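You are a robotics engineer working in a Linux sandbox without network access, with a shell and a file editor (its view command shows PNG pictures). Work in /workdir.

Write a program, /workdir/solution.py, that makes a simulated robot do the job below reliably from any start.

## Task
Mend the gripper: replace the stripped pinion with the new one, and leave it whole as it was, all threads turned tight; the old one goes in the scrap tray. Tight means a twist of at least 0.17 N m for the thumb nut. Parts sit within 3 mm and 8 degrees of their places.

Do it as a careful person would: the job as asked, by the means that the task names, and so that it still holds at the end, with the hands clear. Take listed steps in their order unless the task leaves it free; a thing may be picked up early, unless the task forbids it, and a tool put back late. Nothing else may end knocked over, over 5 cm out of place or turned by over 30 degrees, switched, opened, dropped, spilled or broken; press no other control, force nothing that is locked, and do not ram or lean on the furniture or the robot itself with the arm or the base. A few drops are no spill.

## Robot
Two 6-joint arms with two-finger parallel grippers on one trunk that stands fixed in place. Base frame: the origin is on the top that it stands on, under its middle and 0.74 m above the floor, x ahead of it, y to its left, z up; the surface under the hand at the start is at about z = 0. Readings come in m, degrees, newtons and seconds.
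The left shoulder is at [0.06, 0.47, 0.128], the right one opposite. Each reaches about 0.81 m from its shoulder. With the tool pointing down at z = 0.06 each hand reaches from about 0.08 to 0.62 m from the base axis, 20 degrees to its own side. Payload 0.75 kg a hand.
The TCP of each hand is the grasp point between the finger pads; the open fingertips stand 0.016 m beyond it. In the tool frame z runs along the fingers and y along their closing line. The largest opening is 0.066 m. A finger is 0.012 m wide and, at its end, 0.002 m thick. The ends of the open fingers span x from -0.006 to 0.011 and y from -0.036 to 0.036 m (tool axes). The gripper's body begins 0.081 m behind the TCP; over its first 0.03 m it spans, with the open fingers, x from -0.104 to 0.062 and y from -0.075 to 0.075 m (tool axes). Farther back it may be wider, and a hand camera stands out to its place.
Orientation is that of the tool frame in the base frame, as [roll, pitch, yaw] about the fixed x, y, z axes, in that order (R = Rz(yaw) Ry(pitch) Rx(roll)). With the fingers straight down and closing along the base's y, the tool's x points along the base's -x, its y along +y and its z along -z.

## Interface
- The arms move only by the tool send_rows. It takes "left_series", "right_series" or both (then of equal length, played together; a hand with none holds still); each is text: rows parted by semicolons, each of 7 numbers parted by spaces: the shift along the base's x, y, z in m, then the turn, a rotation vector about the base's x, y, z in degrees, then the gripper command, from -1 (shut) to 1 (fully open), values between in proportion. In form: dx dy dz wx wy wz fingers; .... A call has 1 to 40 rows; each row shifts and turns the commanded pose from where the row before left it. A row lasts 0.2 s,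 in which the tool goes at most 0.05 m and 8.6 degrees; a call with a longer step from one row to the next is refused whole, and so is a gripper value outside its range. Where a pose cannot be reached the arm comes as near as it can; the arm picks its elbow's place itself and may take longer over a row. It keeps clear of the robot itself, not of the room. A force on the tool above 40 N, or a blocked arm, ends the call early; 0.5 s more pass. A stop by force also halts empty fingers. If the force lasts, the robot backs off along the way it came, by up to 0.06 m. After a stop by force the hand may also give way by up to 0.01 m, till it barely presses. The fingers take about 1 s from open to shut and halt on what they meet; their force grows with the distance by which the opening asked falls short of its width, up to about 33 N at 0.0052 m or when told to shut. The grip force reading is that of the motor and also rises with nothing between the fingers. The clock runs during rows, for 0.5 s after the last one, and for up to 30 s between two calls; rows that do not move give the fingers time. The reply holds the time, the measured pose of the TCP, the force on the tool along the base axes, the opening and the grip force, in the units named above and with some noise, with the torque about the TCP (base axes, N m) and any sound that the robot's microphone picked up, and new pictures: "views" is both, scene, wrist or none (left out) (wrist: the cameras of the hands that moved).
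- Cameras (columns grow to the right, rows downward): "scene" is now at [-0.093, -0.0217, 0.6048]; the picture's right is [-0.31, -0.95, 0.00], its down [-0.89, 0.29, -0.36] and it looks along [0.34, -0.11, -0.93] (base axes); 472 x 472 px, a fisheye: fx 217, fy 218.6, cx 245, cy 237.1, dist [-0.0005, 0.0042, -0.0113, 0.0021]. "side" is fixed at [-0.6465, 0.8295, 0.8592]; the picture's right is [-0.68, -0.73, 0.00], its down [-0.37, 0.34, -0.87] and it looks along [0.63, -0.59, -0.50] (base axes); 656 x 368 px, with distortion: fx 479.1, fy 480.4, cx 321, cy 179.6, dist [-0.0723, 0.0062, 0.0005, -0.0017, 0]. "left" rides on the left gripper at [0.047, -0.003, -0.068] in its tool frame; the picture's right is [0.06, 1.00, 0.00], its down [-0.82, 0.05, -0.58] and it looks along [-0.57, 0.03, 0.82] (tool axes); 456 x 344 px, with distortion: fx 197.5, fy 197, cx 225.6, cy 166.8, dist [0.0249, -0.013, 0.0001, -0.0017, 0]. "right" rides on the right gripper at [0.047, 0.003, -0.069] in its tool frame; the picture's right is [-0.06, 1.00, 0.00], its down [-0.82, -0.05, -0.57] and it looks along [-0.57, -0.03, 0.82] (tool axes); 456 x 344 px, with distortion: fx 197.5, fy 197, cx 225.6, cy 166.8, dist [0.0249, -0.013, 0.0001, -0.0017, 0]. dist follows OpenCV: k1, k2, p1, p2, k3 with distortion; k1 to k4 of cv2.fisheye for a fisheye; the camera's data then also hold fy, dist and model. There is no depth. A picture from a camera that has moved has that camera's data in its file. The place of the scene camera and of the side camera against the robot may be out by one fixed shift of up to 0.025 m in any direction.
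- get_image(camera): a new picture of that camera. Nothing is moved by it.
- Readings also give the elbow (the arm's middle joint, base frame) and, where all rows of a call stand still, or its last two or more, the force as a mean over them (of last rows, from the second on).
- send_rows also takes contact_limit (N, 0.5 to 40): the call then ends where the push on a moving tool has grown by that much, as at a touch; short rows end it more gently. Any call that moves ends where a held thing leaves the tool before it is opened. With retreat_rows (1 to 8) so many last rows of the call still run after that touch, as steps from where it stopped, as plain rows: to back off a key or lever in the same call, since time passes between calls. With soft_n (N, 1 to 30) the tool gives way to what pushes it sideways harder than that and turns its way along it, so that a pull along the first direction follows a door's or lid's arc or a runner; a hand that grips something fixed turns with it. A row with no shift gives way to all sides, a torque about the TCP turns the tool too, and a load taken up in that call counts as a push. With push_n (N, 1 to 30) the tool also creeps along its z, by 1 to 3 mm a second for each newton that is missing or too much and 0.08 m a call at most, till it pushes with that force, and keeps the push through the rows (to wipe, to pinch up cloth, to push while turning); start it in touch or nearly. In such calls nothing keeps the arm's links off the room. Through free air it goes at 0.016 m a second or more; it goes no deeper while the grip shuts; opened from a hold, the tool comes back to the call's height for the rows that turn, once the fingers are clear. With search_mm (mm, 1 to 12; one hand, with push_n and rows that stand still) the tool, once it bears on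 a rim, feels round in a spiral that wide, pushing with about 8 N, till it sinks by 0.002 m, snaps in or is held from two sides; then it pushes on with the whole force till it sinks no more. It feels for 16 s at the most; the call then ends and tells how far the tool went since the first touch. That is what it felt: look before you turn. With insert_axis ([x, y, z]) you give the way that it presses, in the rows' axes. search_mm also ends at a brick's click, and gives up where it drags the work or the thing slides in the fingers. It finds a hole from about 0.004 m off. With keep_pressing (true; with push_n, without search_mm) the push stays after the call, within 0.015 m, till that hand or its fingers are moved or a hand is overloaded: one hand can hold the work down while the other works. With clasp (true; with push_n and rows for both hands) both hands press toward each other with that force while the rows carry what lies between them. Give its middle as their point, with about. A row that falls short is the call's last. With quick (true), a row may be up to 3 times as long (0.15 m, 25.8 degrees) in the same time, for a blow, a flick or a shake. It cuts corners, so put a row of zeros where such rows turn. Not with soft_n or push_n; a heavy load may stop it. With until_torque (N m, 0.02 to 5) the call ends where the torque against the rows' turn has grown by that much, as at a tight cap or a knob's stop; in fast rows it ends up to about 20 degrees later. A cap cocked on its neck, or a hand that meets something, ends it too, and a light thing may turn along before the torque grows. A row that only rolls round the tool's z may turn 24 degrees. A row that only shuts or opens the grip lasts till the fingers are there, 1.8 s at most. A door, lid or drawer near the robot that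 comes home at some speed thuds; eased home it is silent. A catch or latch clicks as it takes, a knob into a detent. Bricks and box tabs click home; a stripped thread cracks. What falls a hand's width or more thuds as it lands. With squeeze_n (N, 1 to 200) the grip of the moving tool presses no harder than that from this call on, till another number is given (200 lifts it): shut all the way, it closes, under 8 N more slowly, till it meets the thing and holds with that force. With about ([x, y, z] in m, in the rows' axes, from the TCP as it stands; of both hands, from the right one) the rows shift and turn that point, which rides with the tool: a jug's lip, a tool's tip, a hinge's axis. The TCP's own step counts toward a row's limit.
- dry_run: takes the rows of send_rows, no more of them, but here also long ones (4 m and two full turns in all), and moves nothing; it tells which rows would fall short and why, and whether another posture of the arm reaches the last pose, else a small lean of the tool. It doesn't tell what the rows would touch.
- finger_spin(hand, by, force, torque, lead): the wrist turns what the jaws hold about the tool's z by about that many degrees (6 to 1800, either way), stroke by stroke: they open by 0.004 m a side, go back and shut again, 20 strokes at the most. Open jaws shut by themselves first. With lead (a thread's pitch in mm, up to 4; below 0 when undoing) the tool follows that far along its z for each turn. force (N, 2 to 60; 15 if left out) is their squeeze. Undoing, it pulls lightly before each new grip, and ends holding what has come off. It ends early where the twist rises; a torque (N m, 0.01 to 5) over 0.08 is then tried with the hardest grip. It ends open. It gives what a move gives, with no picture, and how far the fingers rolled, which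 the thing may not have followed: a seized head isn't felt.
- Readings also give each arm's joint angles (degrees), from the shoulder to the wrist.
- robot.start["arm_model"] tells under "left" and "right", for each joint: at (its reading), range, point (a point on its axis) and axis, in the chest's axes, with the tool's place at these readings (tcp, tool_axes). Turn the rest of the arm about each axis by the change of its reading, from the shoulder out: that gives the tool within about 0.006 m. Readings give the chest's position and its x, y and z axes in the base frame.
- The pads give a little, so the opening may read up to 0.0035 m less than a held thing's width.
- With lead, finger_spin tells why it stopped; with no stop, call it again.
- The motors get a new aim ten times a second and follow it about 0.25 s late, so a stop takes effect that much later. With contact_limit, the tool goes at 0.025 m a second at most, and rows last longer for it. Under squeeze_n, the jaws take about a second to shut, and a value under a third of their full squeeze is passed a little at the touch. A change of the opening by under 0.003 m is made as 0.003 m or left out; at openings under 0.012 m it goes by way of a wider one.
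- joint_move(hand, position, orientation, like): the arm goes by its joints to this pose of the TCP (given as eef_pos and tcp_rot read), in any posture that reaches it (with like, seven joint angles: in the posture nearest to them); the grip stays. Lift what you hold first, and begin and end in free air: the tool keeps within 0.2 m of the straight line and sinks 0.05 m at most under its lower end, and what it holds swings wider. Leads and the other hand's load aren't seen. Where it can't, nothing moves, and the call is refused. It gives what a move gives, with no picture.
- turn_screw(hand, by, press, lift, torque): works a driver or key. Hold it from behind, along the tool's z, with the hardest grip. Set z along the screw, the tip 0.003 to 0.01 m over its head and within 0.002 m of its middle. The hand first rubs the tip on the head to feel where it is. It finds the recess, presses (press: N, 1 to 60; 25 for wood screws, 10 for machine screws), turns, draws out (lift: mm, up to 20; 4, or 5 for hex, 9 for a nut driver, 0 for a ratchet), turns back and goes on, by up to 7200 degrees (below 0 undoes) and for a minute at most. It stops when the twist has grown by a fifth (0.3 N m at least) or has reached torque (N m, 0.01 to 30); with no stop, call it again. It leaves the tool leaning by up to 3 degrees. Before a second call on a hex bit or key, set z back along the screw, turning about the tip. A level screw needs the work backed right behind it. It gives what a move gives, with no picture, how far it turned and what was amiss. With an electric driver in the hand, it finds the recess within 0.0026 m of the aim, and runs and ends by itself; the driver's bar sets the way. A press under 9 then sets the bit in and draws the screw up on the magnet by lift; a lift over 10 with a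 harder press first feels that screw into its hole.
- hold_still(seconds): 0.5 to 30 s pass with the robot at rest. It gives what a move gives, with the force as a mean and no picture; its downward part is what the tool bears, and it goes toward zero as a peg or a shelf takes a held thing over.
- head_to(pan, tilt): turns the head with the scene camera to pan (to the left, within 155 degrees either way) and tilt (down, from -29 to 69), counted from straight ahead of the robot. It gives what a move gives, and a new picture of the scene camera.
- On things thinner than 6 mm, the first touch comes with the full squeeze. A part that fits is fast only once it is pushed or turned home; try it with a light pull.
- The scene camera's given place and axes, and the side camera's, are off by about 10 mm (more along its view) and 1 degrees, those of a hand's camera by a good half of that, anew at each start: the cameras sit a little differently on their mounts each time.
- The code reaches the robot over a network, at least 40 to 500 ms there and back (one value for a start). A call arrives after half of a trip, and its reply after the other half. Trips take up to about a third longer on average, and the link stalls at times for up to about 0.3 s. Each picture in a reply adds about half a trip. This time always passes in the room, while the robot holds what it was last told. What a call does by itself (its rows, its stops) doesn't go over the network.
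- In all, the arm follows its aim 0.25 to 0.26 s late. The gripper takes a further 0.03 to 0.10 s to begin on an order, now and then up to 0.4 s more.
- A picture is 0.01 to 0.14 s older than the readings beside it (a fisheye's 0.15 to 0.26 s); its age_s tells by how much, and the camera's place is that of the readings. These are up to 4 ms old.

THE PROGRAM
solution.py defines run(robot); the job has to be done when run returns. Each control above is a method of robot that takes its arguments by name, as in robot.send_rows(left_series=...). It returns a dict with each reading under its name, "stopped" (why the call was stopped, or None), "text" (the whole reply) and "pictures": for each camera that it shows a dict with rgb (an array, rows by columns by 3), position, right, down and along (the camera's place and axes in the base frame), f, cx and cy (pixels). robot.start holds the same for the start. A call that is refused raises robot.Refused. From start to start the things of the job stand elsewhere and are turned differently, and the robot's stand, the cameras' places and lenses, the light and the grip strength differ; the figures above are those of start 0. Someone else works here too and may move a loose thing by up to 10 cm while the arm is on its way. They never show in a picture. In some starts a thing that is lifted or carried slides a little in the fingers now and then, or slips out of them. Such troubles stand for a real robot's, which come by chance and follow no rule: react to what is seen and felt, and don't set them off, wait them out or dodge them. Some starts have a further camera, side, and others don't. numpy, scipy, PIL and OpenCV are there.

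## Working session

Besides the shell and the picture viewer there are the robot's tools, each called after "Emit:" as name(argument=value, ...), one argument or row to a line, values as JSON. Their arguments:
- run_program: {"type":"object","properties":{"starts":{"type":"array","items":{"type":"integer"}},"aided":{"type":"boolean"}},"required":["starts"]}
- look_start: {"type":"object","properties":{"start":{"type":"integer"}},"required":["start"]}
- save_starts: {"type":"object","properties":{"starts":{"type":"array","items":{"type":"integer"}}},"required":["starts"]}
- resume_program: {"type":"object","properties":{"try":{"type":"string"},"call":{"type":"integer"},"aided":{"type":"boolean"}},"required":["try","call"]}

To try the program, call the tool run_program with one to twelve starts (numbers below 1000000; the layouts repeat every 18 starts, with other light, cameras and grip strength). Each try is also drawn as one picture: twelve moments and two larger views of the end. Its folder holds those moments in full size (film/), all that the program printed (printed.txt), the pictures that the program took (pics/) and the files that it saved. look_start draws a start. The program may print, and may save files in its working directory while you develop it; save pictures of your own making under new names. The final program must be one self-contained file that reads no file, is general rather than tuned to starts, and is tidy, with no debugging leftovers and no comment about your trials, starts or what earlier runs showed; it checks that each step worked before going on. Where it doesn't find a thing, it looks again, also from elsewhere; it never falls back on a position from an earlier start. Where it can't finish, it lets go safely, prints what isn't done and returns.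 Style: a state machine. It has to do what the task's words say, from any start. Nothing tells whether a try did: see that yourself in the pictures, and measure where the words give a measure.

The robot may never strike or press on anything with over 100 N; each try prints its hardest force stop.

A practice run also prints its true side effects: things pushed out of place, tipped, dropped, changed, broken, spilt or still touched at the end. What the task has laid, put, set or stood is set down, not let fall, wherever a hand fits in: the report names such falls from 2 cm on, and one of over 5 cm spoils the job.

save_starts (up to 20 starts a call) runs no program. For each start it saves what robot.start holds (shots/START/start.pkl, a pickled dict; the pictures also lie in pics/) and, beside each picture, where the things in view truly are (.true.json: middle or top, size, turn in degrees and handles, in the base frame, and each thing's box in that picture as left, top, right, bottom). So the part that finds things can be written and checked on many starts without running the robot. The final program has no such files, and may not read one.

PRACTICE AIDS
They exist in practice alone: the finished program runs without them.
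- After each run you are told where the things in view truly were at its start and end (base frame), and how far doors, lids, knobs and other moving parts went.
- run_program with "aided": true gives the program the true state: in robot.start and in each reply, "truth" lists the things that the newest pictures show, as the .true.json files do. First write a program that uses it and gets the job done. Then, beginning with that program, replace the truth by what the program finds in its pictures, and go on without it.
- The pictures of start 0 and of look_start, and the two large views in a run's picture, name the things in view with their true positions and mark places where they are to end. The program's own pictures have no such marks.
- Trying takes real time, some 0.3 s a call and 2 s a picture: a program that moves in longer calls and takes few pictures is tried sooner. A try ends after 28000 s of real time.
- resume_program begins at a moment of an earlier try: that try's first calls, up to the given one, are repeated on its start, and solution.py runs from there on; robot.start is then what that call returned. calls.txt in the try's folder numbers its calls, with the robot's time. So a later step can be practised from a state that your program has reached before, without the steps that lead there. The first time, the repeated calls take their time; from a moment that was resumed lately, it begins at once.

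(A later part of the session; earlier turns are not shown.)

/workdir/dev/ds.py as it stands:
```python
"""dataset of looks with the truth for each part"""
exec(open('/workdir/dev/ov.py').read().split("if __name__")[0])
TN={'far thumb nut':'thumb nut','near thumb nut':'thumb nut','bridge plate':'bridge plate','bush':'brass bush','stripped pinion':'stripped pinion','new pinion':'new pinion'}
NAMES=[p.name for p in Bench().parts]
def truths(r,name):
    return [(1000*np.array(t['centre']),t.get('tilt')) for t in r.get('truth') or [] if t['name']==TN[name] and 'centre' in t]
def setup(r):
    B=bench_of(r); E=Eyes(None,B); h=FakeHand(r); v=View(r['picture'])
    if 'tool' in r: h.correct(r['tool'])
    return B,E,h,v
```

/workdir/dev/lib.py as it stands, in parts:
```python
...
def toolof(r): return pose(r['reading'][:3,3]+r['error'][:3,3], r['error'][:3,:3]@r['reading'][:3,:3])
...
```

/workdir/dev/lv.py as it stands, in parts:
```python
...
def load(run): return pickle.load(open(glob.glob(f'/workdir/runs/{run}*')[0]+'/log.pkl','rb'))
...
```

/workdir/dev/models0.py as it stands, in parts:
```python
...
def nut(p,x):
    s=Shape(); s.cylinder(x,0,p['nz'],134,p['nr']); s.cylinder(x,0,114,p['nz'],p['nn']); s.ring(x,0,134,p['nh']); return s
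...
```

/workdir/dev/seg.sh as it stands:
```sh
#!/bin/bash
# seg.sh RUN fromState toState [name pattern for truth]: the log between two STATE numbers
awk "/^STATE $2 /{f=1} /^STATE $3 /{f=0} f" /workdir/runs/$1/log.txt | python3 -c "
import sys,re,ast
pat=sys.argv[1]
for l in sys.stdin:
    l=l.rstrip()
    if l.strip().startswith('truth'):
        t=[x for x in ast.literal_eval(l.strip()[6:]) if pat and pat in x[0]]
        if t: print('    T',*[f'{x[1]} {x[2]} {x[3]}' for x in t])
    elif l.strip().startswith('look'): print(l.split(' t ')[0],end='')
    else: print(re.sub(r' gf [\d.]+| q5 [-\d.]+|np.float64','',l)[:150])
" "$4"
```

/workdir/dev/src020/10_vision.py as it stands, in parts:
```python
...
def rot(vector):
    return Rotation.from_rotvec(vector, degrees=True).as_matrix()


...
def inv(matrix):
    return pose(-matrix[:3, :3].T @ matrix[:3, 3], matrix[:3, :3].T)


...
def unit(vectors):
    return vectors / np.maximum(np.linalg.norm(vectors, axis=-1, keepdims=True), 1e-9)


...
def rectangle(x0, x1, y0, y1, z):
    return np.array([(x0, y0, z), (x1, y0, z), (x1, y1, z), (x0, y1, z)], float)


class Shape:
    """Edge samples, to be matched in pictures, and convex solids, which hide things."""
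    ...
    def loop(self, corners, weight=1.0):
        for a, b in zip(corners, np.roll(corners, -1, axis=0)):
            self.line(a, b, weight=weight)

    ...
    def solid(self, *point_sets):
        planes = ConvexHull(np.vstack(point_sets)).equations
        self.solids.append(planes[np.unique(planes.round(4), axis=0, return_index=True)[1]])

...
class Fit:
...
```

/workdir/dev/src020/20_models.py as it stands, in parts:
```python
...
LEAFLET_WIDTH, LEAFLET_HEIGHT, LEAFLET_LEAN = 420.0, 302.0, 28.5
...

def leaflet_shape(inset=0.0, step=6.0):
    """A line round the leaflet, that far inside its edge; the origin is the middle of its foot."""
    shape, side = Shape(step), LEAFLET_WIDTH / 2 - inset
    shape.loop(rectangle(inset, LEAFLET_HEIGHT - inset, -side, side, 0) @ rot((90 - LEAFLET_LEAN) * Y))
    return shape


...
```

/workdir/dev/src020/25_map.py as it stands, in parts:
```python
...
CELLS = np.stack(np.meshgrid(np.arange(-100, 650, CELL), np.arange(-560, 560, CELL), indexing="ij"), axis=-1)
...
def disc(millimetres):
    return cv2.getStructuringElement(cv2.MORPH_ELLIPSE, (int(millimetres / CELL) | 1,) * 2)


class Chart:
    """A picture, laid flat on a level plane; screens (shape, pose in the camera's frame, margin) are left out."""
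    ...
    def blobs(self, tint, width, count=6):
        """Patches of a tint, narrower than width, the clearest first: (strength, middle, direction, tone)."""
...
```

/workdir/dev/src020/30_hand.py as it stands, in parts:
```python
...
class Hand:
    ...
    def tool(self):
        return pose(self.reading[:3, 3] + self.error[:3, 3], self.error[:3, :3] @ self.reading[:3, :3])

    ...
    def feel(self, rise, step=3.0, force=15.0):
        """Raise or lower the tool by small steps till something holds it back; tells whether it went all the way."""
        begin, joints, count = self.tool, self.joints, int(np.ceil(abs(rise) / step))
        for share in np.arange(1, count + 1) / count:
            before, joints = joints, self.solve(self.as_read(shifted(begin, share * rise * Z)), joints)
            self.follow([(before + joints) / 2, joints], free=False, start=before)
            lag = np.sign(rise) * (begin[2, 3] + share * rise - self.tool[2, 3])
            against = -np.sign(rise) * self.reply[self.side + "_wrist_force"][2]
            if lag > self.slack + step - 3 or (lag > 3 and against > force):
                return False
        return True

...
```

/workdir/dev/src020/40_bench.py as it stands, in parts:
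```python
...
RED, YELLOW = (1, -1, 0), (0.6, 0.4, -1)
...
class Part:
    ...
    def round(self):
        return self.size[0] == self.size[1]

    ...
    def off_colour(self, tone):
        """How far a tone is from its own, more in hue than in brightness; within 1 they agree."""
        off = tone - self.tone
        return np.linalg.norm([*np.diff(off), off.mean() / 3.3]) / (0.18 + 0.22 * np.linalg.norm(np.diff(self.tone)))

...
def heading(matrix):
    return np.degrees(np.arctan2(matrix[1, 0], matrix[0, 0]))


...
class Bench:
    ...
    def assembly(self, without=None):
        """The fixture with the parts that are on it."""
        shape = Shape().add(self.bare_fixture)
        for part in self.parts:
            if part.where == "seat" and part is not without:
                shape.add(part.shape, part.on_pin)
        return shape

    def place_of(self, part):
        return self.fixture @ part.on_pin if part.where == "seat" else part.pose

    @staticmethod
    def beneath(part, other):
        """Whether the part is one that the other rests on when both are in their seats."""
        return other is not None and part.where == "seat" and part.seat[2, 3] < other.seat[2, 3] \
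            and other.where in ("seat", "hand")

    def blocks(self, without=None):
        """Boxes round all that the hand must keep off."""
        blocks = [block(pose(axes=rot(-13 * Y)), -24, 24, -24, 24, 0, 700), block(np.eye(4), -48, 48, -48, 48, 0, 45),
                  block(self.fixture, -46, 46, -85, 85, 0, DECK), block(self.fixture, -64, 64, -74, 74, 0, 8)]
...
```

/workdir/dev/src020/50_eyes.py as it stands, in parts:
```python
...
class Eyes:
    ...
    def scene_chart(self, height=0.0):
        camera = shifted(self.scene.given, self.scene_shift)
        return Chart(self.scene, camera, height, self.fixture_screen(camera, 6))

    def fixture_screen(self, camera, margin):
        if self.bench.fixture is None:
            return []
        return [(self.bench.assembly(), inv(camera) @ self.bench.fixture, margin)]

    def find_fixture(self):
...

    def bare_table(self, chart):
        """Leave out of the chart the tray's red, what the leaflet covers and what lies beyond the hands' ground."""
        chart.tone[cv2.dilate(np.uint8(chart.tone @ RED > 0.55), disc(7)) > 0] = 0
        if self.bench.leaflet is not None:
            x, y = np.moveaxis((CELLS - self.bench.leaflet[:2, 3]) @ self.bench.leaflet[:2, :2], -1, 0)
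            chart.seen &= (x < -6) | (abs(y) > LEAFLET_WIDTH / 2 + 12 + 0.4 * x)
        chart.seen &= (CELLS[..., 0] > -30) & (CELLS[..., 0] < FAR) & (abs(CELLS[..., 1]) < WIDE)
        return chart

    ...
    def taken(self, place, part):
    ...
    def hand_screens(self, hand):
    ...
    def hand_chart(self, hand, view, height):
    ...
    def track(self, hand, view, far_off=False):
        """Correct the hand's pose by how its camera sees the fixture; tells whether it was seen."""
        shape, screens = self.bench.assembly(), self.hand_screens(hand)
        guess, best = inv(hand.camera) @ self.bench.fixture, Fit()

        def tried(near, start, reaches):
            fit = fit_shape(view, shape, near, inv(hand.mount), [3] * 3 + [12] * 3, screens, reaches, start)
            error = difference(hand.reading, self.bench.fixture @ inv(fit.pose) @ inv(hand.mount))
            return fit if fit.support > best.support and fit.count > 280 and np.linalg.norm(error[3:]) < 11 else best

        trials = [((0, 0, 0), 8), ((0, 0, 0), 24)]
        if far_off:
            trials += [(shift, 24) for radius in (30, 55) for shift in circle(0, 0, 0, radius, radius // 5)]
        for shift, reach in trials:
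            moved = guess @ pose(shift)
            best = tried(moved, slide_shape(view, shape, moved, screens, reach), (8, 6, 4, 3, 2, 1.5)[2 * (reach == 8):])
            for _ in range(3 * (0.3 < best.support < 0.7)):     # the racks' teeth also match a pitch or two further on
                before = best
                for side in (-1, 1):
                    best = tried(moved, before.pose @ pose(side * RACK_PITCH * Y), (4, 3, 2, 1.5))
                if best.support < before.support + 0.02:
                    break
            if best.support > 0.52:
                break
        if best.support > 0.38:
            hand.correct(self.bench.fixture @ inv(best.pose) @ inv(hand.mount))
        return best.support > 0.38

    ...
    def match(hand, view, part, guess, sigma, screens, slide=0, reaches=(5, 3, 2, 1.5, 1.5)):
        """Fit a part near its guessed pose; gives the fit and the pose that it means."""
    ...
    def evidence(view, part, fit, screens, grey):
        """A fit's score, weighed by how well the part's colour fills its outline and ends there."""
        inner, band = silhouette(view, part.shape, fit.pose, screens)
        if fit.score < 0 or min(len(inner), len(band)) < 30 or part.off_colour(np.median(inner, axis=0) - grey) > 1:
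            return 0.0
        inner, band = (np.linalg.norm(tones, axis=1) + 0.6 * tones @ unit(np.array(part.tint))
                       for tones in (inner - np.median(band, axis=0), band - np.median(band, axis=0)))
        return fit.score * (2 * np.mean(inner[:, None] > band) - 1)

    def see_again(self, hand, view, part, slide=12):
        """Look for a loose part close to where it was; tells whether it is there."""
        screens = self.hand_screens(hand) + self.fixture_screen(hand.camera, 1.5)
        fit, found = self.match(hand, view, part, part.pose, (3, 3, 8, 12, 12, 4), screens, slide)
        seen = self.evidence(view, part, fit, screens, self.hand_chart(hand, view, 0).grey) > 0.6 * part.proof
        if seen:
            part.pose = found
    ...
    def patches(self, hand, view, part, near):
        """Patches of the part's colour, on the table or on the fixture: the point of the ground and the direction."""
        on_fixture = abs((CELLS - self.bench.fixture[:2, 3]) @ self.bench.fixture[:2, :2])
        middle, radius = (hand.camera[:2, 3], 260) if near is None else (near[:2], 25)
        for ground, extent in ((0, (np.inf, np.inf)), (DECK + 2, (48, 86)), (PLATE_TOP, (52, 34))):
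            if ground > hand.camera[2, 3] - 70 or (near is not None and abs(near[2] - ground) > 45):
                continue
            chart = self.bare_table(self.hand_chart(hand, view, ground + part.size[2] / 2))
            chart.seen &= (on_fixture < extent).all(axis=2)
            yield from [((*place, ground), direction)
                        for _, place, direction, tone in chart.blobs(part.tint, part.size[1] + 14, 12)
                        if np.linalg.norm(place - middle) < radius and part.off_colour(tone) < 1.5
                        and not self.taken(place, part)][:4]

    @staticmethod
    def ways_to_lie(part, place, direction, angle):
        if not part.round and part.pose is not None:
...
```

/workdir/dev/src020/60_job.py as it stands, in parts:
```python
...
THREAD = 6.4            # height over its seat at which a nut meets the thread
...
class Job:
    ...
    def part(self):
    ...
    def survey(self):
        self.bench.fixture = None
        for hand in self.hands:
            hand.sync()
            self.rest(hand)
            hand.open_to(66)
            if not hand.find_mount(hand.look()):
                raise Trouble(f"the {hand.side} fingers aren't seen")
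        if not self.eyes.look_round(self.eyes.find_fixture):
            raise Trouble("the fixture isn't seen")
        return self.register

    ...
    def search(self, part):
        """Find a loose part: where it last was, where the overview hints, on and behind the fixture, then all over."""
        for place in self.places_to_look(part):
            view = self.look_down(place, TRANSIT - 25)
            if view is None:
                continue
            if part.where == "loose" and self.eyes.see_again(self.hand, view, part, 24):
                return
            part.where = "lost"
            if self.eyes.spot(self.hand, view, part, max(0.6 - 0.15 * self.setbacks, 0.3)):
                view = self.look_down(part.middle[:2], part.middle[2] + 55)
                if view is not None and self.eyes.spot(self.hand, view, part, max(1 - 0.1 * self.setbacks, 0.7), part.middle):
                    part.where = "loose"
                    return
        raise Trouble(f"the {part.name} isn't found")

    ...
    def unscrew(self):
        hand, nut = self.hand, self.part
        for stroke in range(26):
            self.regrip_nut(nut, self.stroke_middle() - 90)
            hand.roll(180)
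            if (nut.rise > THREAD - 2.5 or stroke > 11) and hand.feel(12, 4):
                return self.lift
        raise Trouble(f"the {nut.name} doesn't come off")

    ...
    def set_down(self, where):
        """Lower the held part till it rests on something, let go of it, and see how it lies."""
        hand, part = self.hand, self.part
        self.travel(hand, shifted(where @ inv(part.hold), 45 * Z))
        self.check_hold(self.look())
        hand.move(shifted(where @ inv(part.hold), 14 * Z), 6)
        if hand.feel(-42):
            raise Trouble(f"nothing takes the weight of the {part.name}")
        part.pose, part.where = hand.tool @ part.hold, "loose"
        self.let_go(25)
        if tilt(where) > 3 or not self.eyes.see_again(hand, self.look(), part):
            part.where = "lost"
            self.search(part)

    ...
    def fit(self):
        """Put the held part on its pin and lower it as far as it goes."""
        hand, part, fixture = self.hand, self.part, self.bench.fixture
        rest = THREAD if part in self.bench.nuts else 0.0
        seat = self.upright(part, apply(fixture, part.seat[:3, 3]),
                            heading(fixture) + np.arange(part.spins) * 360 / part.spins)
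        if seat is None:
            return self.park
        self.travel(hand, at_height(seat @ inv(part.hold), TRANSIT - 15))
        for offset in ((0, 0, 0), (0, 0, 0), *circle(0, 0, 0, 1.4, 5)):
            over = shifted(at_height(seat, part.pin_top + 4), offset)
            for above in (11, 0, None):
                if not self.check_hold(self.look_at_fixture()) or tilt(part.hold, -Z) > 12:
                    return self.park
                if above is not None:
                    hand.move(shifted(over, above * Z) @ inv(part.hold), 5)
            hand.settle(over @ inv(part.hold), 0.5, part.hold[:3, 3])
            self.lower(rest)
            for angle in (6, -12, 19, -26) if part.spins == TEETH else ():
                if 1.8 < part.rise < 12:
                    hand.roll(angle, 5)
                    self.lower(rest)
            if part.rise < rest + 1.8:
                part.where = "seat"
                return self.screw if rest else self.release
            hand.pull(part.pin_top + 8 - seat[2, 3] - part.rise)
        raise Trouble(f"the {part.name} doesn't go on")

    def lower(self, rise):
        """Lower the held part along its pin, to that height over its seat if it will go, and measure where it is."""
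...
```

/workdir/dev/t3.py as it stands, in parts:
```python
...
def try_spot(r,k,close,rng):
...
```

```bash
cd /workdir && bash dev/seg.sh 020_start205 12 16 plate | head -50; bash dev/seg.sh 020_start205 42 47 bush | tail -62; sed -n 1,12p runs/020_start205/log.txt | cut -c1-200
```

```text
STATE 12 take_off bridge plate loose t 663.2 calls 327
    t 664.4 r p [ 256.2 -235.3   47. ] r [  0.1  -3.5 -13.2] gap 36.6 F [3.6, 2.7, 1.3] tw -0.02
    t 666.9 r p [ 256.4 -234.4  124.3] r [  0.1  -3.6 -13.2] gap 36.6 F [2.0, -0.2, -5.3] tw -0.02
    t 669.3 r p [ 256.8 -235.2  205. ] r [ -0.1  -3.4 -13.1] gap 36.6 F [1.6, 2.8, 0.1] tw -0.04
    t 671.6 r p [ 210.9 -135.2  205.1] r [-0.2 -2.  -8. ] gap 36.6 F [-5.1, -9.6, -6.7] tw -0.02
    t 673.7 r p [178.5 -52.8 205.3] r [-0.  -0.9 -3.9] gap 36.6 F [-2.2, -12.0, -7.4] tw 0.01
    t 675.8 r p [145.9  28.9 203.6] r [-0.1 -0.1  0.4] gap 36.6 F [-1.0, -6.2, -4.3] tw 0.03
    t 677.9 r p [142.5  28.5 168.6] r [0.2 0.1 0.5] gap 36.6 F [-0.3, -1.6, -3.4] tw -0.02
    t 679.9 r p [142.6  28.4 168.5] r [0.1 0.  0.5] gap 53.6 F [2.1, 10.7, 3.9] tw -0.01
  look 45 right    track  True [((0.66), np.int64(1054)), ((0.28), np.int64(450)), ((0.27), np.int64(426))] 3 err [-0.25 -0.03 -0.95] [ 0.1  -1.1   0.39] 0.4s
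    t 683.0 r p [143.2  27.9 142.7] r [0.1 0.  0.4] gap 53.6 F [-0.1, -1.4, -3.5] tw -0.06
  look 46 right    track  True [((0.65), np.int64(910)), ((0.27), np.int64(375)), ((0.26), np.int64(365))] 3 err [-0.23 -0.27 -1.3 ] [ 0.03 -1.12  0.45] 0.3s
    t 686.0 r p [143.5  27.6 122.2] r [-0.3 -0.   0.5] gap 53.6 F [0.4, 4.3, 1.7] tw -0.00
  look 47 right    track  True [((0.62), np.int64(732)), ((0.25), np.int64(297)), ((0.25), np.int64(295))] 3 err [ 0.29 -0.07 -1.13] [ 0.03 -0.88  0.47] 0.3s
    t 688.4 r p [144.4  28.1 122.4] r [-0.2  0.1  0.5] gap 39.2 F [-0.4, -2.8, -0.5] tw -0.01
STATE 13 lift bridge plate loose t 688.4 calls 341
    t 690.1 r p [144.7  28.5 128.7] r [-0.1  0.1  0.6] gap 39.2 F [-1.8, -4.6, -9.0] tw 0.04
    t 692.0 r p [144.2  28.8 135.4] r [-0.2  0.2  0.6] gap 0.0 F [-0.7, 3.2, 0.7] tw -0.01 stopped in row 5 (right hand): the held thing left the tool
TROUBLE lift Trouble('the right arm was stopped: stopped in row 5 (right hand): the held thing left the tool; the commanded pose is now the measured o
STATE 14 recover bridge plate loose t 692.0 calls 343
    t 693.4 r p [144.3  28.8 136.1] r [-0.1  0.2  0.6] gap 0.0 F [-1.2, -2.5, -7.9] tw -0.01
    t 695.3 r p [144.5  29.2 136.9] r [0.  0.2 0.6] gap 52.2 F [-0.3, 4.1, -5.9] tw -0.04
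    t 699.2 r p [144.3  29.1 215.5] r [1.3 0.1 0.4] gap 52.2 F [-2.5, -15.9, -10.3] tw -0.01
    t 700.1 r p [144.4  29.  213.7] r [1.2 0.1 0.4] gap 52.2 F [-1.6, -5.5, -3.3] tw -0.01
STATE 15 locate bridge plate loose t 700.1 calls 347
    t 701.0 r p [144.1  28.3 213.9] r [1.  0.1 0.4] gap 52.2 F [0.9, 5.8, 6.3] tw -0.02
    t 703.1 r p [140.6  27.  175.7] r [-0.6 -0.1  0.4] gap 52.2 F [-1.7, -10.1, -6.7] tw 0.01
    t 705.0 r p [140.3  27.7 175.4] r [-0.5  0.   0.4] gap 65.9 F [0.1, 3.1, 0.9] tw -0.00
  look 48 right    track  True [((0.41), np.int64(915)), ((0.41), np.int64(913)), ((0.22), np.int64(484))] 57 err [-0.41 -0.11 -1.03] [ 0.07 -1.16  0.45] 9.4s
    see_on_pin bridge plate True [((0.86), np.int64(257)), ((0.86), np.int64(256)), ((0.86), np.int64(256))] 8 rise 0.18 0.2s
    t 1187.5 r p [ 311.1 -180.2   46.3] r [ -1.   -1.7 165.2] gap 18.1 F [1.0, 1.3, -1.3] tw -0.04
    t 1189.9 r p [ 310.1 -181.6  126. ] r [ -1.1  -1.6 165.3] gap 18.1 F [-5.2, -7.1, -6.9] tw 0.03
    t 1192.4 r p [ 311.9 -181.3  203.8] r [ -1.1  -1.6 165. ] gap 18.1 F [-1.1, -1.4, -6.0] tw -0.01
    t 1195.3 r p [ 250.1 -105.5  204.6] r [ -0.4  -1.5 121. ] gap 18.1 F [-2.8, -5.2, -4.4] tw -0.01
    t 1198.0 r p [196.4 -36.7 205.4] r [-0.1 -1.3 82.1] gap 18.1 F [-0.1, -3.0, -1.8] tw -0.00
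    t 1200.6 r p [141.4  29.7 206.5] r [ 0.4 -1.  43.4] gap 18.1 F [-0.9, -9.7, -4.0] tw -0.01
    t 1202.5 r p [141.8  29.9 187.6] r [ 0.  -0.8 43.4] gap 18.1 F [-0.8, -12.0, -9.7] tw 0.03
  look 93 right    track  True [((0.59), np.int64(1119)), ((0.34), np.int64(656)), ((0.32), np.int64(603))] 3 err [-1.25 -0.56 -1.41] [ 0.65 -1.24  0.49] 0.3s
    see_hold bush True [((0.74), np.int64(73))] 1 hold [ 2.14 -0.14 18.05] [   2.6    -0.31 -166.7 ] 0.0s
    t 1206.1 r p [141.6  30.4 149.6] r [-0.4  1.7 43.5] gap 18.1 F [-1.1, -1.0, -1.0] tw -0.01
  look 94 right    track  True [((0.65), np.int64(1001)), ((0.37), np.int64(574)), ((0.35), np.int64(526))] 3 err [-0.21  0.16 -0.98] [ 0.2  -0.8   0.43] 0.3s
    see_hold bush True [((0.64), np.int64(63))] 1 hold [ 2.27 -0.17 17.93] [   2.46   -0.17 -166.53] 0.0s
    t 1208.8 r p [143.4  30.3 138.8] r [-0.6  1.7 43.8] gap 18.1 F [-2.3, -10.3, -6.8] tw -0.02
  look 95 right    track  True [((0.66), np.int64(968)), ((0.37), np.int64(546)), ((0.34), np.int64(484))] 3 err [-0.11  0.09 -0.84] [ 0.16 -0.71  0.52] 0.3s
    see_hold bush True [((0.67), np.int64(66))] 1 hold [ 2.18 -0.21 17.98] [   2.81   -0.21 -166.53] 0.0s
    t 1212.1 r p [141.1  30.4 139.1] r [-0.7  1.9 43.8] gap 18.1 F [-0.5, 0.9, 0.9] tw -0.05
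    t 1214.8 r p [142.1  30.  138.4] r [-0.7  1.8 43.7] gap 18.1 F [-0.9, -4.8, -1.2] tw -0.02
    t 1216.4 r p [142.3  30.9 135.1] r [-0.4  1.7 44.1] gap 18.1 F [-0.3, 3.3, 1.6] tw -0.05
    t 1218.1 r p [142.8  30.3 132.2] r [-0.5  1.8 44. ] gap 18.1 F [-2.7, -17.0, -3.0] tw 0.04
    t 1219.7 r p [142.9  30.8 129.3] r [-0.5  1.8 44. ] gap 18.1 F [0.8, 5.3, 7.4] tw -0.04
    t 1221.4 r p [143.2  31.3 126.5] r [-0.6  1.7 44. ] gap 18.1 F [1.1, 3.8, 6.3] tw -0.04
    t 1223.1 r p [143.   31.1 122.7] r [-0.6  1.8 44. ] gap 18.1 F [0.7, 4.3, 7.7] tw -0.03
    t 1224.7 r p [142.8  30.6 118.2] r [-0.6  1.8 44. ] gap 18.1 F [0.6, 3.4, 5.4] tw -0.02
    t 1226.4 r p [142.8  30.5 115.1] r [-0.6  1.8 43.9] gap 18.1 F [1.8, 8.6, 6.9] tw -0.03
    t 1228.1 r p [143.   30.6 113.5] r [-0.6  1.8 43.9] gap 18.1 F [1.1, 6.1, 6.6] tw -0.03
    t 1229.7 r p [143.   30.8 111.4] r [-0.5  1.8 44. ] gap 18.1 F [1.5, 6.3, 9.5] tw -0.05
    t 1231.4 r p [142.9  31.  111. ] r [-0.3  1.6 44.1] gap 18.1 F [2.4, 16.1, 16.8] tw 0.00
    t 1233.1 r p [142.9  30.9 111. ] r [-0.2  1.6 44.1] gap 18.1 F [2.8, 14.1, 18.0] tw -0.00
  look 96 right    track  True [((0.59), np.int64(664)), ((0.32), np.int64(376)), ((0.3), np.int64(325))] 3 err [-0.17  0.43 -1.67] [ 0.12 -0.91  0.6 ] 0.2s
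    see_hold bush True [((0.51), np.int64(50)), ((0.44), np.int64(43))] 2 hold [ 2.12 -0.23 18.78] [  -3.95    0.6  -166.51] 0.0s
STATE 43 release bush seat t 1233.1 calls 643
    t 1235.0 r p [143.2  31.1 110.2] r [-0.2  1.3 44.2] gap 18.1 F [-0.4, -0.1, -1.7] tw 0.00
    t 1236.5 r p [143.3  31.5 110.2] r [-0.2  1.2 44.2] gap 32.2 F [1.7, 12.5, 2.3] tw -0.03
    t 1239.0 r p [143.6  33.1 132.9] r [ 0.1  1.1 44.3] gap 32.2 F [2.2, 12.8, 1.5] tw -0.01
  look 97 right    track  True [((0.59), np.int64(924)), ((0.32), np.int64(478)), ((0.3), np.int64(498))] 3 err [-0.07 -0.16 -1.08] [ 0.28 -0.68  0.61] 0.3s
    see_on_pin bush True [((0.46), np.int64(68)), ((0.45), np.int64(66)), ((0.19), np.int64(26))] 3 rise 1.86 0.0s
TROUBLE release Trouble("the bush isn't in its seat")
STATE 44 recover bush seat t 1239.0 calls 647
    t 1241.1 r p [143.6  32.6 133.4] r [ 0.3  1.2 44.3] gap 32.2 F [2.7, 14.5, 4.4] tw 0.04
    t 1244.9 r p [143.8  31.5 205.8] r [ 0.2  1.2 44.3] gap 32.2 F [-3.9, -22.3, -12.2] tw -0.01
    t 1245.8 r p [143.6  30.8 208.5] r [ 0.2  1.2 44.3] gap 32.2 F [-3.4, -23.6, -11.7] tw 0.02
STATE 45 locate bush seat t 1245.8 calls 650
    t 1246.7 r p [143.8  30.7 212.9] r [ 0.4  1.1 44.3] gap 32.2 F [-4.4, -24.6, -12.1] tw 0.01
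    t 1249.8 r p [141.   28.8 202.8] r [-0.  -0.2  0.2] gap 32.2 F [4.4, 25.2, 11.0] tw 0.05
    t 1251.6 r p [140.5  29.2 179.5] r [0.1 0.  0.5] gap 32.2 F [2.8, 14.4, 4.0] tw 0.01
    t 1254.2 r p [140.4  29.2 179.5] r [0.1 0.  0.5] gap 65.9 F [0.2, 2.0, 0.5] tw -0.04
  look 98 right    track  True [((0.6), np.int64(1354)), ((0.32), np.int64(707)), ((0.31), np.int64(683))] 3 err [-0.39 -0.43 -0.94] [ 0.07 -1.05  0.47] 0.3s
    see_on_pin bush True [((0.64), np.int64(94)), ((0.64), np.int64(93)), ((0.63), np.int64(93))] 10 rise -0.58 0.1s
STATE 46 take_off bush seat t 1254.2 calls 655
    t 1255.7 r p [140.1  27.9 180.5] r [-0.4 -0.3  0.4] gap 65.9 F [-3.9, -18.2, -9.9] tw 0.00
    t 1257.6 r p [139.6  27.  207.9] r [-0.3 -0.2  0.5] gap 65.9 F [-0.3, -2.0, -0.1] tw -0.05
    t 1260.5 r p [142.3  31.5 202.8] r [-0.1  0.1 40.3] gap 65.9 F [2.6, 16.3, 6.3] tw 0.05
    t 1262.5 r p [142.3  28.  171.1] r [ 0.  -0.2 40.3] gap 65.9 F [-0.1, -2.1, -2.7] tw -0.00
    t 1264.2 r p [142.3  28.  171.3] r [ 0.  -0.2 40.3] gap 34.0 F [1.7, 4.5, 1.9] tw 0.03
  look 99 right    track  True [((0.59), np.int64(1108)), ((0.35), np.int64(622)), ((0.33), np.int64(636))] 3 err [-0.19 -0.18 -1.11] [ 0.39 -0.86  0.59] 0.4s
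    t 1267.9 r p [142.9  29.6 128.6] r [-0.2  0.  40.4] gap 34.0 F [-0.4, -0.5, -0.8] tw -0.04
  look 100 right    track  True [((0.58), np.int64(968)), ((0.29), np.int64(446)), ((0.26), np.int64(457))] 3 err [-0.4   0.09 -1.04] [ 0.13 -0.72  0.59] 0.3s
    t 1270.5 r p [143.   29.8 112.4] r [ 0.  -0.  40.4] gap 34.0 F [2.7, 6.4, 0.8] tw 0.01
  look 101 right    track  True [((0.58), np.int64(842)), ((0.26), np.int64(351)), ((0.23), np.int64(345))] 3 err [-0.24  0.31 -1.62] [ 0.01 -1.08  0.52] 0.2s
    t 1273.6 r p [141.6  28.1 106.9] r [-0.4  0.3 40.3] gap 34.0 F [-0.3, -4.0, -2.4] tw -0.02
    t 1276.3 r p [141.8  29.5 110.5] r [-0.   0.1 40.5] gap 34.0 F [-3.2, -11.7, -5.0] tw -0.00
    t 1278.0 r p [141.9  30.  110.6] r [ 0.1  0.  40.5] gap 18.5 F [3.0, 14.8, 5.5] tw 0.03
    t 0.0 r p [ 300.5 -470.   326. ] r [-0.1  0.5  0.1] gap 65.9 gf 0.1 F [0.7, -0.9, 0.1] tw 0.02 q5 -0.2 
    t 0.0 l p [310.4 171.1 284.1] r [ 0.6  0.5 -0.1] gap 65.9 gf 0.1 F [-0.8, 0.5, 1.1] tw -0.01 q5 49.9 
STATE 0 survey far thumb nut loose t 0.0 calls 2
    t 1.3 r p [ 300.4 -470.2  326.1] r [-0.1  0.5  0.1] gap 65.9 gf 0.1 F [-0.9, -0.3, -2.8] tw 0.05 q5 -0.2 
    t 3.4 r p [ 250.3 -429.8  281.3] r [0.2 0.  0.1] gap 65.9 gf 0.0 F [8.4, 0.4, 10.0] tw -0.02 q5 11.6 
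    t 4.7 r p [ 250.2 -429.8  281.1] r [0.1 0.  0.1] gap 65.9 gf 0.1 F [7.5, 0.3, 7.7] tw 0.06 q5 11.6 
  look 0 right t 4.7
    truth [('new pinio', [91, 220, 10], -128.0, 0), ('bridge pl', [140, 30, 110], -90.0, 0), ('thumb nut', [104, 30, 124], -90.0, 0), ('thumb nut', [176, 30, 124], -90.0, 0)]
    t 6.9 l p [310.6 171.  284.2] r [ 0.6  0.4 -0.1] gap 65.9 gf 0.1 F [5.9, -6.5, 5.6] tw 0.02 q5 49.9 
    t 9.0 l p [287.6 266.2 283.8] r [ 0.2 -0.  -0.2] gap 65.9 gf 0.1 F [-0.1, -0.9, -2.0] tw 0.01 q5 41.7 
    t 11.1 l p [267.5 358.8 281.8] r [ 0.1  0.2 -0. ] gap 65.9 gf 0.1 F [1.2, -1.8, 0.3] tw 0.07 q5 28.1 
    t 12.9 l p [250.  430.4 280.6] r [ 0.1  0.  -0. ] gap 65.9 gf 0.1 F [4.5, -1.8, 5.6] tw 0.06 q5 11.9 
```

```bash
cd /workdir && cat > dev/t6.py <<'EOF'
import re,glob,numpy as np,sys
pat=re.compile(r't ([\d.]+) ([rl]) p \[\s*([-\d.]+)\s+([-\d.]+)\s+([-\d.]+)\s*\].*F \[([-\d.]+), ([-\d.]+), ([-\d.]+)\]')
rows=[]
for run in sorted(glob.glob('runs/020_*')+glob.glob('runs/017_*')):
    st='';prev=None;seq=[]
    for l in open(run+'/log.txt'):
        if l.startswith('STATE'): st=l.split()[2]; prev=None
        m=pat.search(l)
        if not m: continue
        t,s,x,y,z,fx,fy,fz=m.groups(); t,x,y,z,fz=map(float,(t,x,y,z,fz))
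        reach=np.hypot(x-60,y-(470 if s=='l' else -470))
        if prev and prev[1]==s and st in('park','scrap','fit','lift') and t-prev[0]<2.3 and np.hypot(x-prev[2],y-prev[3])<3:
            rows.append((st=='lift',reach,z-prev[4],fz))
        prev=(t,s,x,y,z)
R=np.array(rows)
for lo,hi in((150,260),(260,350),(350,450),(450,520),(520,700)):
    k=(R[:,1]>lo)&(R[:,1]<=hi)
    d=k&(R[:,0]==0)&(R[:,2]<-2.3)&(R[:,2]>-5); u=k&(R[:,0]==1)&(R[:,2]>3)&(R[:,2]<9)
    print(lo,hi,'down',d.sum(),np.percentile(R[d,3],[1,50,90,97,99.5,100]).round(1) if d.any() else'','up',u.sum(),np.percentile(-R[u,3],[1,50,90,97,100]).round(1) if u.any() else '')
EOF
python3 dev/t6.py; for r in 020_start203 020_start200 020_start207 020_start209; do echo $r; awk '/^STATE . unscrew/{f=1} /^STATE . (lift|recover)/{f=0} f' runs/$r/log.txt | grep "^    t " | sed 's/ gf [0-9.]*//; s/ q5 [-0-9.]*//' | awk '{print}' | python3 -c "
import sys,re
pat=re.compile(r't ([\d.]+) ([rl]) p \[\s*([-\d.]+)\s+([-\d.]+)\s+([-\d.]+)\s*\] r \[\s*([-\d.]+)\s+([-\d.]+)\s+([-\d.]+)\s*\] gap ([\d.]+) F \[([-\d.]+), ([-\d.]+), ([-\d.]+)\]')
prev=None;out=[]
for l in sys.stdin:
    m=pat.search(l)
    if not m: continue
    g=m.groups(); z,yaw,gap,fz=float(g[4]),float(g[7]),float(g[8]),float(g[11])
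    if prev and gap<26 and prev[2]<26 and abs(yaw-prev[1])<3: out.append('%+.1f/%.0f'%(z-prev[0],fz))
    elif out: print(' '.join(out),end=' | '); out=[]
    prev=(z,yaw,gap)
print(out)
"; done
```

```text
150 260 down 175 [ 5.4  7.2  8.9 12.4 15.7 17.4] up 30 [10.1 11.6 12.5 12.9 12.9]
260 350 down 215 [ 4.5  6.5  7.9  9.9 11.3 13. ] up 46 [ 9.4 10.6 11.4 12.  12.4]
350 450 down 296 [ 1.7  6.   7.2  8.2 10.2 11.9] up 132 [ 7.3  9.5 11.1 11.3 11.8]
450 520 down 325 [-2.2  6.1  7.8 10.  13.3 16.4] up 303 [ 1.9  9.  10.1 10.8 11.6]
520 700 down 88 [-6.9  5.6  6.6  7.1  7.7  7.9] up 1 [6.3 6.3 6.3 6.3 6.3]
020_start203
+0.0/-3 | +0.0/3 | +0.0/3 | +0.0/1 | +0.0/-9 | +0.1/-9 | +0.0/-0 | +0.0/-0 | +0.0/-1 | +0.0/-24 +0.0/8 | +0.1/-20 +0.0/-0 | +3.4/-9 +3.6/-8 +3.4/-7 | +0.0/-2 | +0.0/-8 | +0.0/1 | +0.1/-0 | +0.0/-1 | +0.0/-1 | +0.0/-8 | +0.0/-8 | +0.0/-5 | +0.0/-8 | ['+0.2/-12', '+0.0/-11', '+2.6/5']
020_start200
+0.0/-2 | +0.1/-3 | +0.0/-3 | +0.0/-6 | +0.0/-1 | +0.0/-1 | +0.1/-0 | +0.0/0 | +0.0/-2 | +0.0/-9 | +0.1/-21 -0.1/-7 | +3.9/-4 +3.5/-9 +4.0/-9 | +0.0/-4 | +0.1/-4 | +0.0/0 | +0.0/0 | -0.1/-1 | +0.0/-2 | +0.0/-2 | +0.0/-0 | +0.0/0 | +0.0/-18 -0.1/-1 | +0.1/-27 -0.1/6 | +0.1/-25 -0.1/1 | ['+2.7/-9', '+6.0/-8', '+4.0/-9']
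020_start207
+0.0/9 | +0.0/2 | +0.0/-2 | +0.0/0 | +0.0/-4 | +0.1/-8 | +0.0/0 | +0.0/-3 | +0.0/-11 | +0.0/-17 +0.0/3 | +0.1/-23 -0.1/2 | +3.7/-8 +4.1/-8 +3.9/-9 | -0.1/-0 | +0.0/4 | +0.0/2 | +0.0/-6 | +0.0/1 | +0.0/1 | +0.0/-12 | +0.0/-5 | +0.0/-1 | +0.0/-6 | +0.0/-2 | +0.1/-18 +0.0/1 | ['+3.5/-7', '+4.3/-4', '+3.5/-10']
020_start209
+0.0/6 | +0.0/-1 | +0.0/-2 | +0.0/-5 | +0.0/6 | +0.0/-1 | +0.0/1 | +0.0/1 | +0.0/-11 +0.1/-19 -0.1/-10 | +0.0/-15 +0.0/0 | +0.0/-14 +0.0/-15 +0.0/-1 | -0.1/-12 +0.1/-16 -0.1/-1 | +4.8/-6 +3.7/-8 +3.3/-8 | +0.0/-2 | +0.0/4 | +0.0/-4 | +0.0/0 | +0.0/1 | +0.0/2 | +0.0/-8 | +0.0/-1 | +0.0/-7 | +0.0/-19 +0.0/-8 | +0.1/-20 -0.1/-7 | +0.0/-10 +0.1/-27 -0.1/1 | ['+5.7/-5', '+2.5/-8', '+6.1/-9']
```

```bash
cd /workdir && python3 - <<'EOF'
import re
def sub(path, old, new, n=1):
    s=open(path).read(); assert s.count(old)>=1, (path, old); assert n!=1 or s.count(old)==1, (path, old, s.count(old)); open(path,'w').write(s.replace(old,new))
M,H,B,E,J='src/20_models.py','src/30_hand.py','src/40_bench.py','src/50_eyes.py','src/60_job.py'
sub(M,'''def leaflet_shape(inset=0.0, step=6.0):
    """A line round the leaflet, that far inside its edge; the origin is the middle of its foot."""
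    shape, side = Shape(step), LEAFLET_WIDTH / 2 - inset
    shape.loop(rectangle(inset, LEAFLET_HEIGHT - inset, -side, side, 0) @ rot((90 - LEAFLET_LEAN) * Y))
    return shape
''','''def leaflet_shape(step=6.0):
    """The leaflet's edge and the room behind it; the origin is the middle of its foot."""
    shape, side = Shape(step), LEAFLET_WIDTH / 2
    corners = rectangle(0, LEAFLET_HEIGHT, -side, side, 0) @ rot((90 - LEAFLET_LEAN) * Y)
    shape.loop(corners)
    shape.solid(corners + 2 * X, corners * (1, 1, 0) + 2 * X)
    return shape
''')
sub(H,'''            if lag > self.slack + step - 3 or (lag > 3 and against > force):''','''            if lag > self.slack + max(step - 3, 0) or against > force + 5 * (lag < 2):''')
sub(E,'''        return Chart(self.scene, camera, height, self.fixture_screen(camera, 6))

    def fixture_screen(self, camera, margin):
        if self.bench.fixture is None:
            return []
        return [(self.bench.assembly(), inv(camera) @ self.bench.fixture, margin)]
''','''        return Chart(self.scene, camera, height, self.bench_screens(camera, 6))

    def bench_screens(self, camera, margin):
        """The fixture and the leaflet, as far as they are known: no loose part is looked for in their place."""
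        known = (self.bench.assembly(), self.bench.fixture, margin), (leaflet_shape(), self.bench.leaflet, 20)
        return [(shape, inv(camera) @ where, grown) for shape, where, grown in known if where is not None]
''')
s=open(E).read().replace('self.fixture_screen(','self.bench_screens('); open(E,'w').write(s)
sub(E,'''        """Leave out of the chart the tray's red, what the leaflet covers and what lies beyond the hands' ground."""
        chart.tone[cv2.dilate(np.uint8(chart.tone @ RED > 0.55), disc(7)) > 0] = 0
        if self.bench.leaflet is not None:
            x, y = np.moveaxis((CELLS - self.bench.leaflet[:2, 3]) @ self.bench.leaflet[:2, :2], -1, 0)
            chart.seen &= (x < -6) | (abs(y) > LEAFLET_WIDTH / 2 + 12 + 0.4 * x)
''','''        """Leave out of the chart the tray's red and what lies beyond the hands' ground."""
        chart.tone[cv2.dilate(np.uint8(chart.tone @ RED > 0.55), disc(7)) > 0] = 0
''')
sub(E,"    def bare_table(self, chart):","    @staticmethod\n    def bare_table(chart):")
sub(E,'''        guess, best = inv(hand.camera) @ self.bench.fixture, Fit()
''','''        guess, best = inv(hand.camera) @ self.bench.fixture, Fit()
        shape.solids += [planes @ inv(part.seat) for part in self.bench.parts if part.where == "lost"
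                         for planes in part.shape.solids]       # a lost part may be in its seat after all
''')
sub(E,'''        if fit.score < 0 or min(len(inner), len(band)) < 30 or part.off_colour(np.median(inner, axis=0) - grey) > 1:
            return 0.0
        inner, band = (np.linalg.norm(tones, axis=1) + 0.6 * tones @ unit(np.array(part.tint))
                       for tones in (inner - np.median(band, axis=0), band - np.median(band, axis=0)))
        return fit.score * (2 * np.mean(inner[:, None] > band) - 1)

    def see_again(self, hand, view, part, slide=12):
        """Look for a loose part close to where it was; tells whether it is there."""
        screens = self.hand_screens(hand) + self.bench_screens(hand.camera, 1.5)
        fit, found = self.match(hand, view, part, part.pose, (3, 3, 8, 12, 12, 4), screens, slide)
        seen = self.evidence(view, part, fit, screens, self.hand_chart(hand, view, 0).grey) > 0.6 * part.proof
''','''        if fit.score < 0 or min(len(inner), len(band)) < 30:
            return 0.0
        tone, around = np.median(inner, axis=0), np.median(band, axis=0)
        if min(part.off_colour(tone - grey), part.off_colour(tone - around)) > 1:
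            return 0.0
        inner, band = (np.linalg.norm(tones, axis=1) + 0.6 * tones @ unit(np.array(part.tint))
                       for tones in (inner - around, band - around))
        return fit.score * max(2 * np.mean(inner[:, None] > band) - 1, 0)

    def see_again(self, hand, view, part, slide=12, strictness=0.0):
        """Look for a loose part close to where it was; tells whether it is there."""
        screens = self.hand_screens(hand) + self.bench_screens(hand.camera, 1.5)
        fit, found = self.match(hand, view, part, part.pose, (3, 3, 8, 12, 12, 4), screens, slide)
        evidence = self.evidence(view, part, fit, screens, self.hand_chart(hand, view, 0).grey) / part.proof
        seen = evidence > 0.6 or (fit.support > 0.42 and evidence >= strictness)
''')
sub(E,'''            chart = self.bare_table(self.hand_chart(hand, view, ground + part.size[2] / 2))
            chart.seen &= (on_fixture < extent).all(axis=2)
            yield from [((*place, ground), direction)
                        for _, place, direction, tone in chart.blobs(part.tint, part.size[1] + 14, 12)
                        if np.linalg.norm(place - middle) < radius and part.off_colour(tone) < 1.5
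                        and not self.taken(place, part)][:4]
''','''            chart = self.bare_table(self.hand_chart(hand, view, ground + part.size[2] / 2))
            chart.seen &= (on_fixture < extent).all(axis=2)
            yield from [((*place, ground), direction)
                        for _, place, direction, tone in chart.blobs(part.tint, part.size[1] + 14, 12)
                        if np.linalg.norm(place - middle) < radius and part.off_colour(tone) < 1.5
                        and not self.taken(place, part)][:4]
            if near is not None:
                yield (*middle, ground), heading(part.pose)
''')
sub(J,"self.eyes.see_again(self.hand, view, part, 24):","self.eyes.see_again(self.hand, view, part, 24, 0.6):")
sub(J,"        self.bench.fixture = None\n","        self.bench.fixture = self.bench.leaflet = None\n")
sub(J,'''            if (nut.rise > THREAD - 2.5 or stroke > 11) and hand.feel(12, 4):
                return self.lift
''','''            if nut.rise > THREAD - 2.5 or stroke > 11:
                height = hand.tool[2, 3]
                if hand.feel(4, 4) and hand.tool[2, 3] > height + 1 and hand.feel(8, 4):
                    return self.lift
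''')
sub(J,"hand.feel(-42)","hand.feel(-42, 2)")
sub(J,'''                part.where = "seat"
            else:
                part.where, part.pose = "lost", self.bench.fixture @ part.seat
''','''                part.where = "seat"
                if self.goal == "seat" and part.rise < 1.5 and part not in self.bench.nuts:
                    return self.release
            else:
                part.where, part.pose = "lost", self.bench.fixture @ part.seat
''')
EOF
sed -i 's/fixture_screen/bench_screens/g' dev/*.py; grep -n "leaflet_shape\|fixture_screen" src/*.py dev/lib.py; cat dev/lib.py; cat dev/t3.py dev/t3.sh
```

```text
src/20_models.py:97:def leaflet_shape(step=6.0):
src/50_eyes.py:30:        known = (self.bench.assembly(), self.bench.fixture, margin), (leaflet_shape(), self.bench.leaflet, 20)
src/50_eyes.py:61:        rim, guesses = leaflet_shape(step=30).rows, []
src/50_eyes.py:70:        best = max((fit_shape(view, leaflet_shape(), guess, guess, (1, 1, 4, 15, 15, 6), self.bench_screens(camera, 3),
import sys,glob,pickle,os
sys.path.insert(0,'/workdir/dev')
for f in sorted(glob.glob('/workdir/src/*.py')): exec(compile(open(f).read(),f,'exec'))
from lv import load,grid,show
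from models0 import draw
from bundle import bundle
np.set_printoptions(precision=2,suppress=True,linewidth=200)
def toolof(r): return pose(r['reading'][:3,3]+r['error'][:3,3], r['error'][:3,:3]@r['reading'][:3,:3])
def screens_of(r): return [(fingers_bulk(r['gap']),inv(r['mount']),1.0)]
def crop_at(im,v,T,sc,half=45,pt=(0,0,10)):
    u=v.project(apply(T,[pt]))[0]; c=((v.size-1-u)*sc).astype(int); h=int(half*sc)
    im=cv2.copyMakeBorder(im,h,h,h,h,cv2.BORDER_CONSTANT); c=np.clip(c,0,v.size*sc).astype(int)
    return im[c[1]:c[1]+2*h,c[0]:c[0]+2*h]
"""t3.py shard: new spot on the drop looks"""
exec(open('/workdir/dev/ds.py').read())
import time
def try_spot(r,k,close,rng):
    B,E,h,v=setup(r); part=B.parts[k]; part.where='lost'; ts=truths(r,part.name)
    if k<2: ts=[t for t in ts if not(B.parts[1-k].where!='lost' and np.linalg.norm(B.place_of(B.parts[1-k])[:2,3]-t[0][:2])<22 and abs(B.place_of(B.parts[1-k])[2,3]+10-t[0][2])<15)]
    t=min(ts,key=lambda t:np.linalg.norm(t[0][:2]-h.tool[:2,3]),default=None)
    ev=[]; e0=Eyes.evidence
    def e1(view,part,fit,screens,grey):
        e=e0(view,part,fit,screens,grey); ev.append((e,fit)); return e
    E.evidence=e1; t0=time.time()
    ok=E.spot(h,v,part,1 if close else .6,t[0]+rng.normal(0,4,3) if close and t else None)
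    s='%s %s %s'%(part.name[:8],'close' if close else 'far', t and '%s t%d'%(t[0].round(),t[1]))
    if not ok: res='MISS' if t else 'none'; s+=' best %.0f'%max([e for e,f in ev],default=-1)
    else:
        e,f=[(e,f) for e,f in ev if np.allclose(h.camera@f.pose,part.pose)][0]
        d=np.linalg.norm((part.middle-t[0])*(1,1,.5)) if t else 999; g=(lambda a:min(a,180-a)) if k in(2,3) else (lambda a:a)
        res='FALSE' if d>25 else 'TILT' if abs(g(tilt(part.pose))-g(t[1]))>18 else 'ok'
        s+=' -> %s t%.0f ev %.0f s%.2f/%d'%(part.middle.round(),tilt(part.pose),e,f.support,f.count)
    return res,s+' %.1fs'%(time.time()-t0)
if __name__=='__main__':
  shard=int(sys.argv[1]); rng=np.random.default_rng(shard)
  for run in sorted(glob.glob('/workdir/runs/019_*'))[shard::2]:
    L=load(os.path.basename(run))
    for i,r in enumerate(L):
        if r['side']=='scene' or not r['bench'] or r['bench']['fixture'] is None: continue
        if any(p[0]=='hand' for p in r['bench']['parts']): continue
        if run.endswith('114') and i>11: break
        if r['tag'].startswith('drop'): k=NAMES.index(r['tag'][5:]); close=i>1 and L[i-2]['side']=='scene' and L[i-1]['tag']==r['tag']
        elif r['tag']=='register' and any(f[0]=='spot' for f in r['fits']): k=5; close=toolof(r)[2,3]<150
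        else: continue
        if len(sys.argv)>2 and not close: continue
        print(run[-3:],i,*try_spot(r,k,close,rng),flush=True)
export OPENBLAS_NUM_THREADS=1; cd /workdir; python3 dev/t3.py 0 $1 > /tmp/c0.txt 2>&1 &  python3 dev/t3.py 1 $1 > /tmp/c1.txt 2>&1; wait; cat /tmp/c0.txt /tmp/c1.txt > /tmp/c.txt;  awk '{print $3, ($0~/close/?"close":"far")}' /tmp/c.txt | sort | uniq -c; grep -v " ok \| none " /tmp/c.txt | grep -v "^120.*MISS\|MISS.*far"; grep "ok.*close" /tmp/c.txt | awk '{print $4,$(NF-2)}' | sort -k1,1 -k2,2n | awk '{a[$1]=a[$1]" "$2} END{for(k in a) print k,a[k]}'
```

```bash
cd /workdir && export OPENBLAS_NUM_THREADS=1 && python3 - <<'EOF'
p='src/60_job.py'; s=open(p).read()
s=s.replace('''                if self.goal == "seat" and part.rise < 1.5 and part not in self.bench.nuts:
                    return self.release
''','''                if self.goal == "seat" and part.rise < 1.5 and part not in self.bench.nuts:
                    part.rise = 0.0
                    return self.step_done
''')
open(p,'w').write(s)
EOF
cat > dev/t7.py <<'EOF'
"""t7.py RUN idx...: spot of the new pinion, far or close as the height says"""
exec(open('/workdir/dev/t3.py').read().split("if __name__")[0])
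L=load(sys.argv[1]); rng=np.random.default_rng(0)
idx=[int(a) for a in sys.argv[2:]] or [i for i,r in enumerate(L) if any(f[0]=='spot' and f[1]=='new pinion' for f in r['fits'])][:30]
for i in idx: print(i,*try_spot(L[i],5,toolof(L[i])[2,3]<150,rng),flush=True)
EOF
(python3 dev/t7.py 020_start204 > /tmp/a.txt 2>&1 &  python3 dev/t4.py 020 > /tmp/b.txt 2>&1; wait); cat /tmp/a.txt; tail -12 /tmp/b.txt
```

```text
4 MISS new pini far [279.  19.  10.] t0 best 33 7.2s
5 MISS new pini close [279.  19.  10.] t0 best 0 0.5s
6 MISS new pini far [279.  19.  10.] t0 best 0 6.5s
7 ok new pini far [279.  19.  10.] t0 -> [281.  17.  -1.] t2 ev 289 s0.70/356 9.8s
8 MISS new pini close [279.  19.  10.] t0 best 0 2.8s
9 MISS new pini far [279.  19.  10.] t0 best 32 20.1s
10 MISS new pini far [279.  19.  10.] t0 best 5 21.6s
11 ok new pini far [279.  19.  10.] t0 -> [281.  16.  10.] t1 ev 160 s0.62/295 12.9s
12 ok new pini close [279.  19.  10.] t0 -> [282.  17.  14.] t1 ev 154 s0.60/272 6.9s
13 FALSE new pini far [279.  19.  10.] t0 -> [225.  -3.  89.] t43 ev 106 s0.52/208 22.5s
14 ok new pini close [279.  19.  10.] t0 -> [285.  20.   9.] t1 ev 76 s0.51/249 6.5s
15 MISS new pini far [279.  19.  10.] t0 best 0 1.6s
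16 FALSE new pini far [279.  19.  10.] t0 -> [ 270. -165.   12.] t126 ev 49 s0.61/159 15.6s
17 MISS new pini far [279.  19.  10.] t0 best 0 13.0s
18 FALSE new pini far [279.  19.  10.] t0 -> [224.  -4.  90.] t40 ev 77 s0.50/193 20.4s
19 ok new pini close [279.  19.  10.] t0 -> [285.  20.   9.] t1 ev 152 s0.68/328 7.6s
20 MISS new pini far [279.  19.  10.] t0 best 2 13.8s
21 ok new pini far [279.  19.  10.] t0 -> [285.  21.   6.] t1 ev 241 s0.69/329 9.8s
22 ok new pini close [279.  19.  10.] t0 -> [286.  21.   7.] t1 ev 138 s0.63/252 5.2s
23 FALSE new pini far [279.  19.  10.] t0 -> [172. 102.  90.] t119 ev 64 s0.41/170 16.8s
24 MISS new pini close [279.  19.  10.] t0 best 0 1.7s
25 MISS new pini far [279.  19.  10.] t0 best 3 13.0s
26 FALSE new pini far [279.  19.  10.] t0 -> [ 406. -148.   19.] t106 ev 81 s0.62/276 7.8s
27 ok new pini far [279.  19.  10.] t0 -> [283.  20.   8.] t1 ev 162 s0.64/302 10.3s
28 ok new pini close [279.  19.  10.] t0 -> [283.  19.  10.] t1 ev 164 s0.64/252 5.6s
29 MISS new pini far [279.  19.  10.] t0 best 1 9.7s
30 MISS new pini far [279.  19.  10.] t0 best 0 1.7s
31 MISS new pini far [279.  19.  10.] t0 best 0 1.9s
32 MISS new pini far [279.  19.  10.] t0 best 0 7.2s
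33 MISS new pini close [279.  19.  10.] t0 best 0 0.8s
203 118 new pinion False pick_up ev 54 s0.53/226 541 355 [-0.41 -0.43 -0.49]
204 96 new pinion True pick_up ev 0 s0.46/117 144 204 [-0.03 -0.04 -0.04]
204 221 new pinion True pick_up ev 0 s0.45/119 151 221 [-0.03 -0.05 -0.05]
206 130 near thumb nut False pick_up ev 125 s0.81/139 622 508 [-1.7  -1.69 -1.69]
(' plate', np.True_) 62 [183. 188. 212. 253. 362.]
('bush', False) 2 [0. 0. 0. 0. 0.]
('bush', np.True_) 64 [ 67.  70.  82. 109. 150.]
('mb nut', False) 2 [109. 109. 110. 117. 125.]
('mb nut', np.True_) 131 [ 70.  91. 106. 139. 168.]
('pinionnew', False) 36 [  0.   0.   0.   2. 125.]
('pinionnew', np.True_) 133 [  0.  38. 101. 185. 307.]
('pinionstr', np.True_) 12 [ 29.  32.  44.  91. 177.]
```

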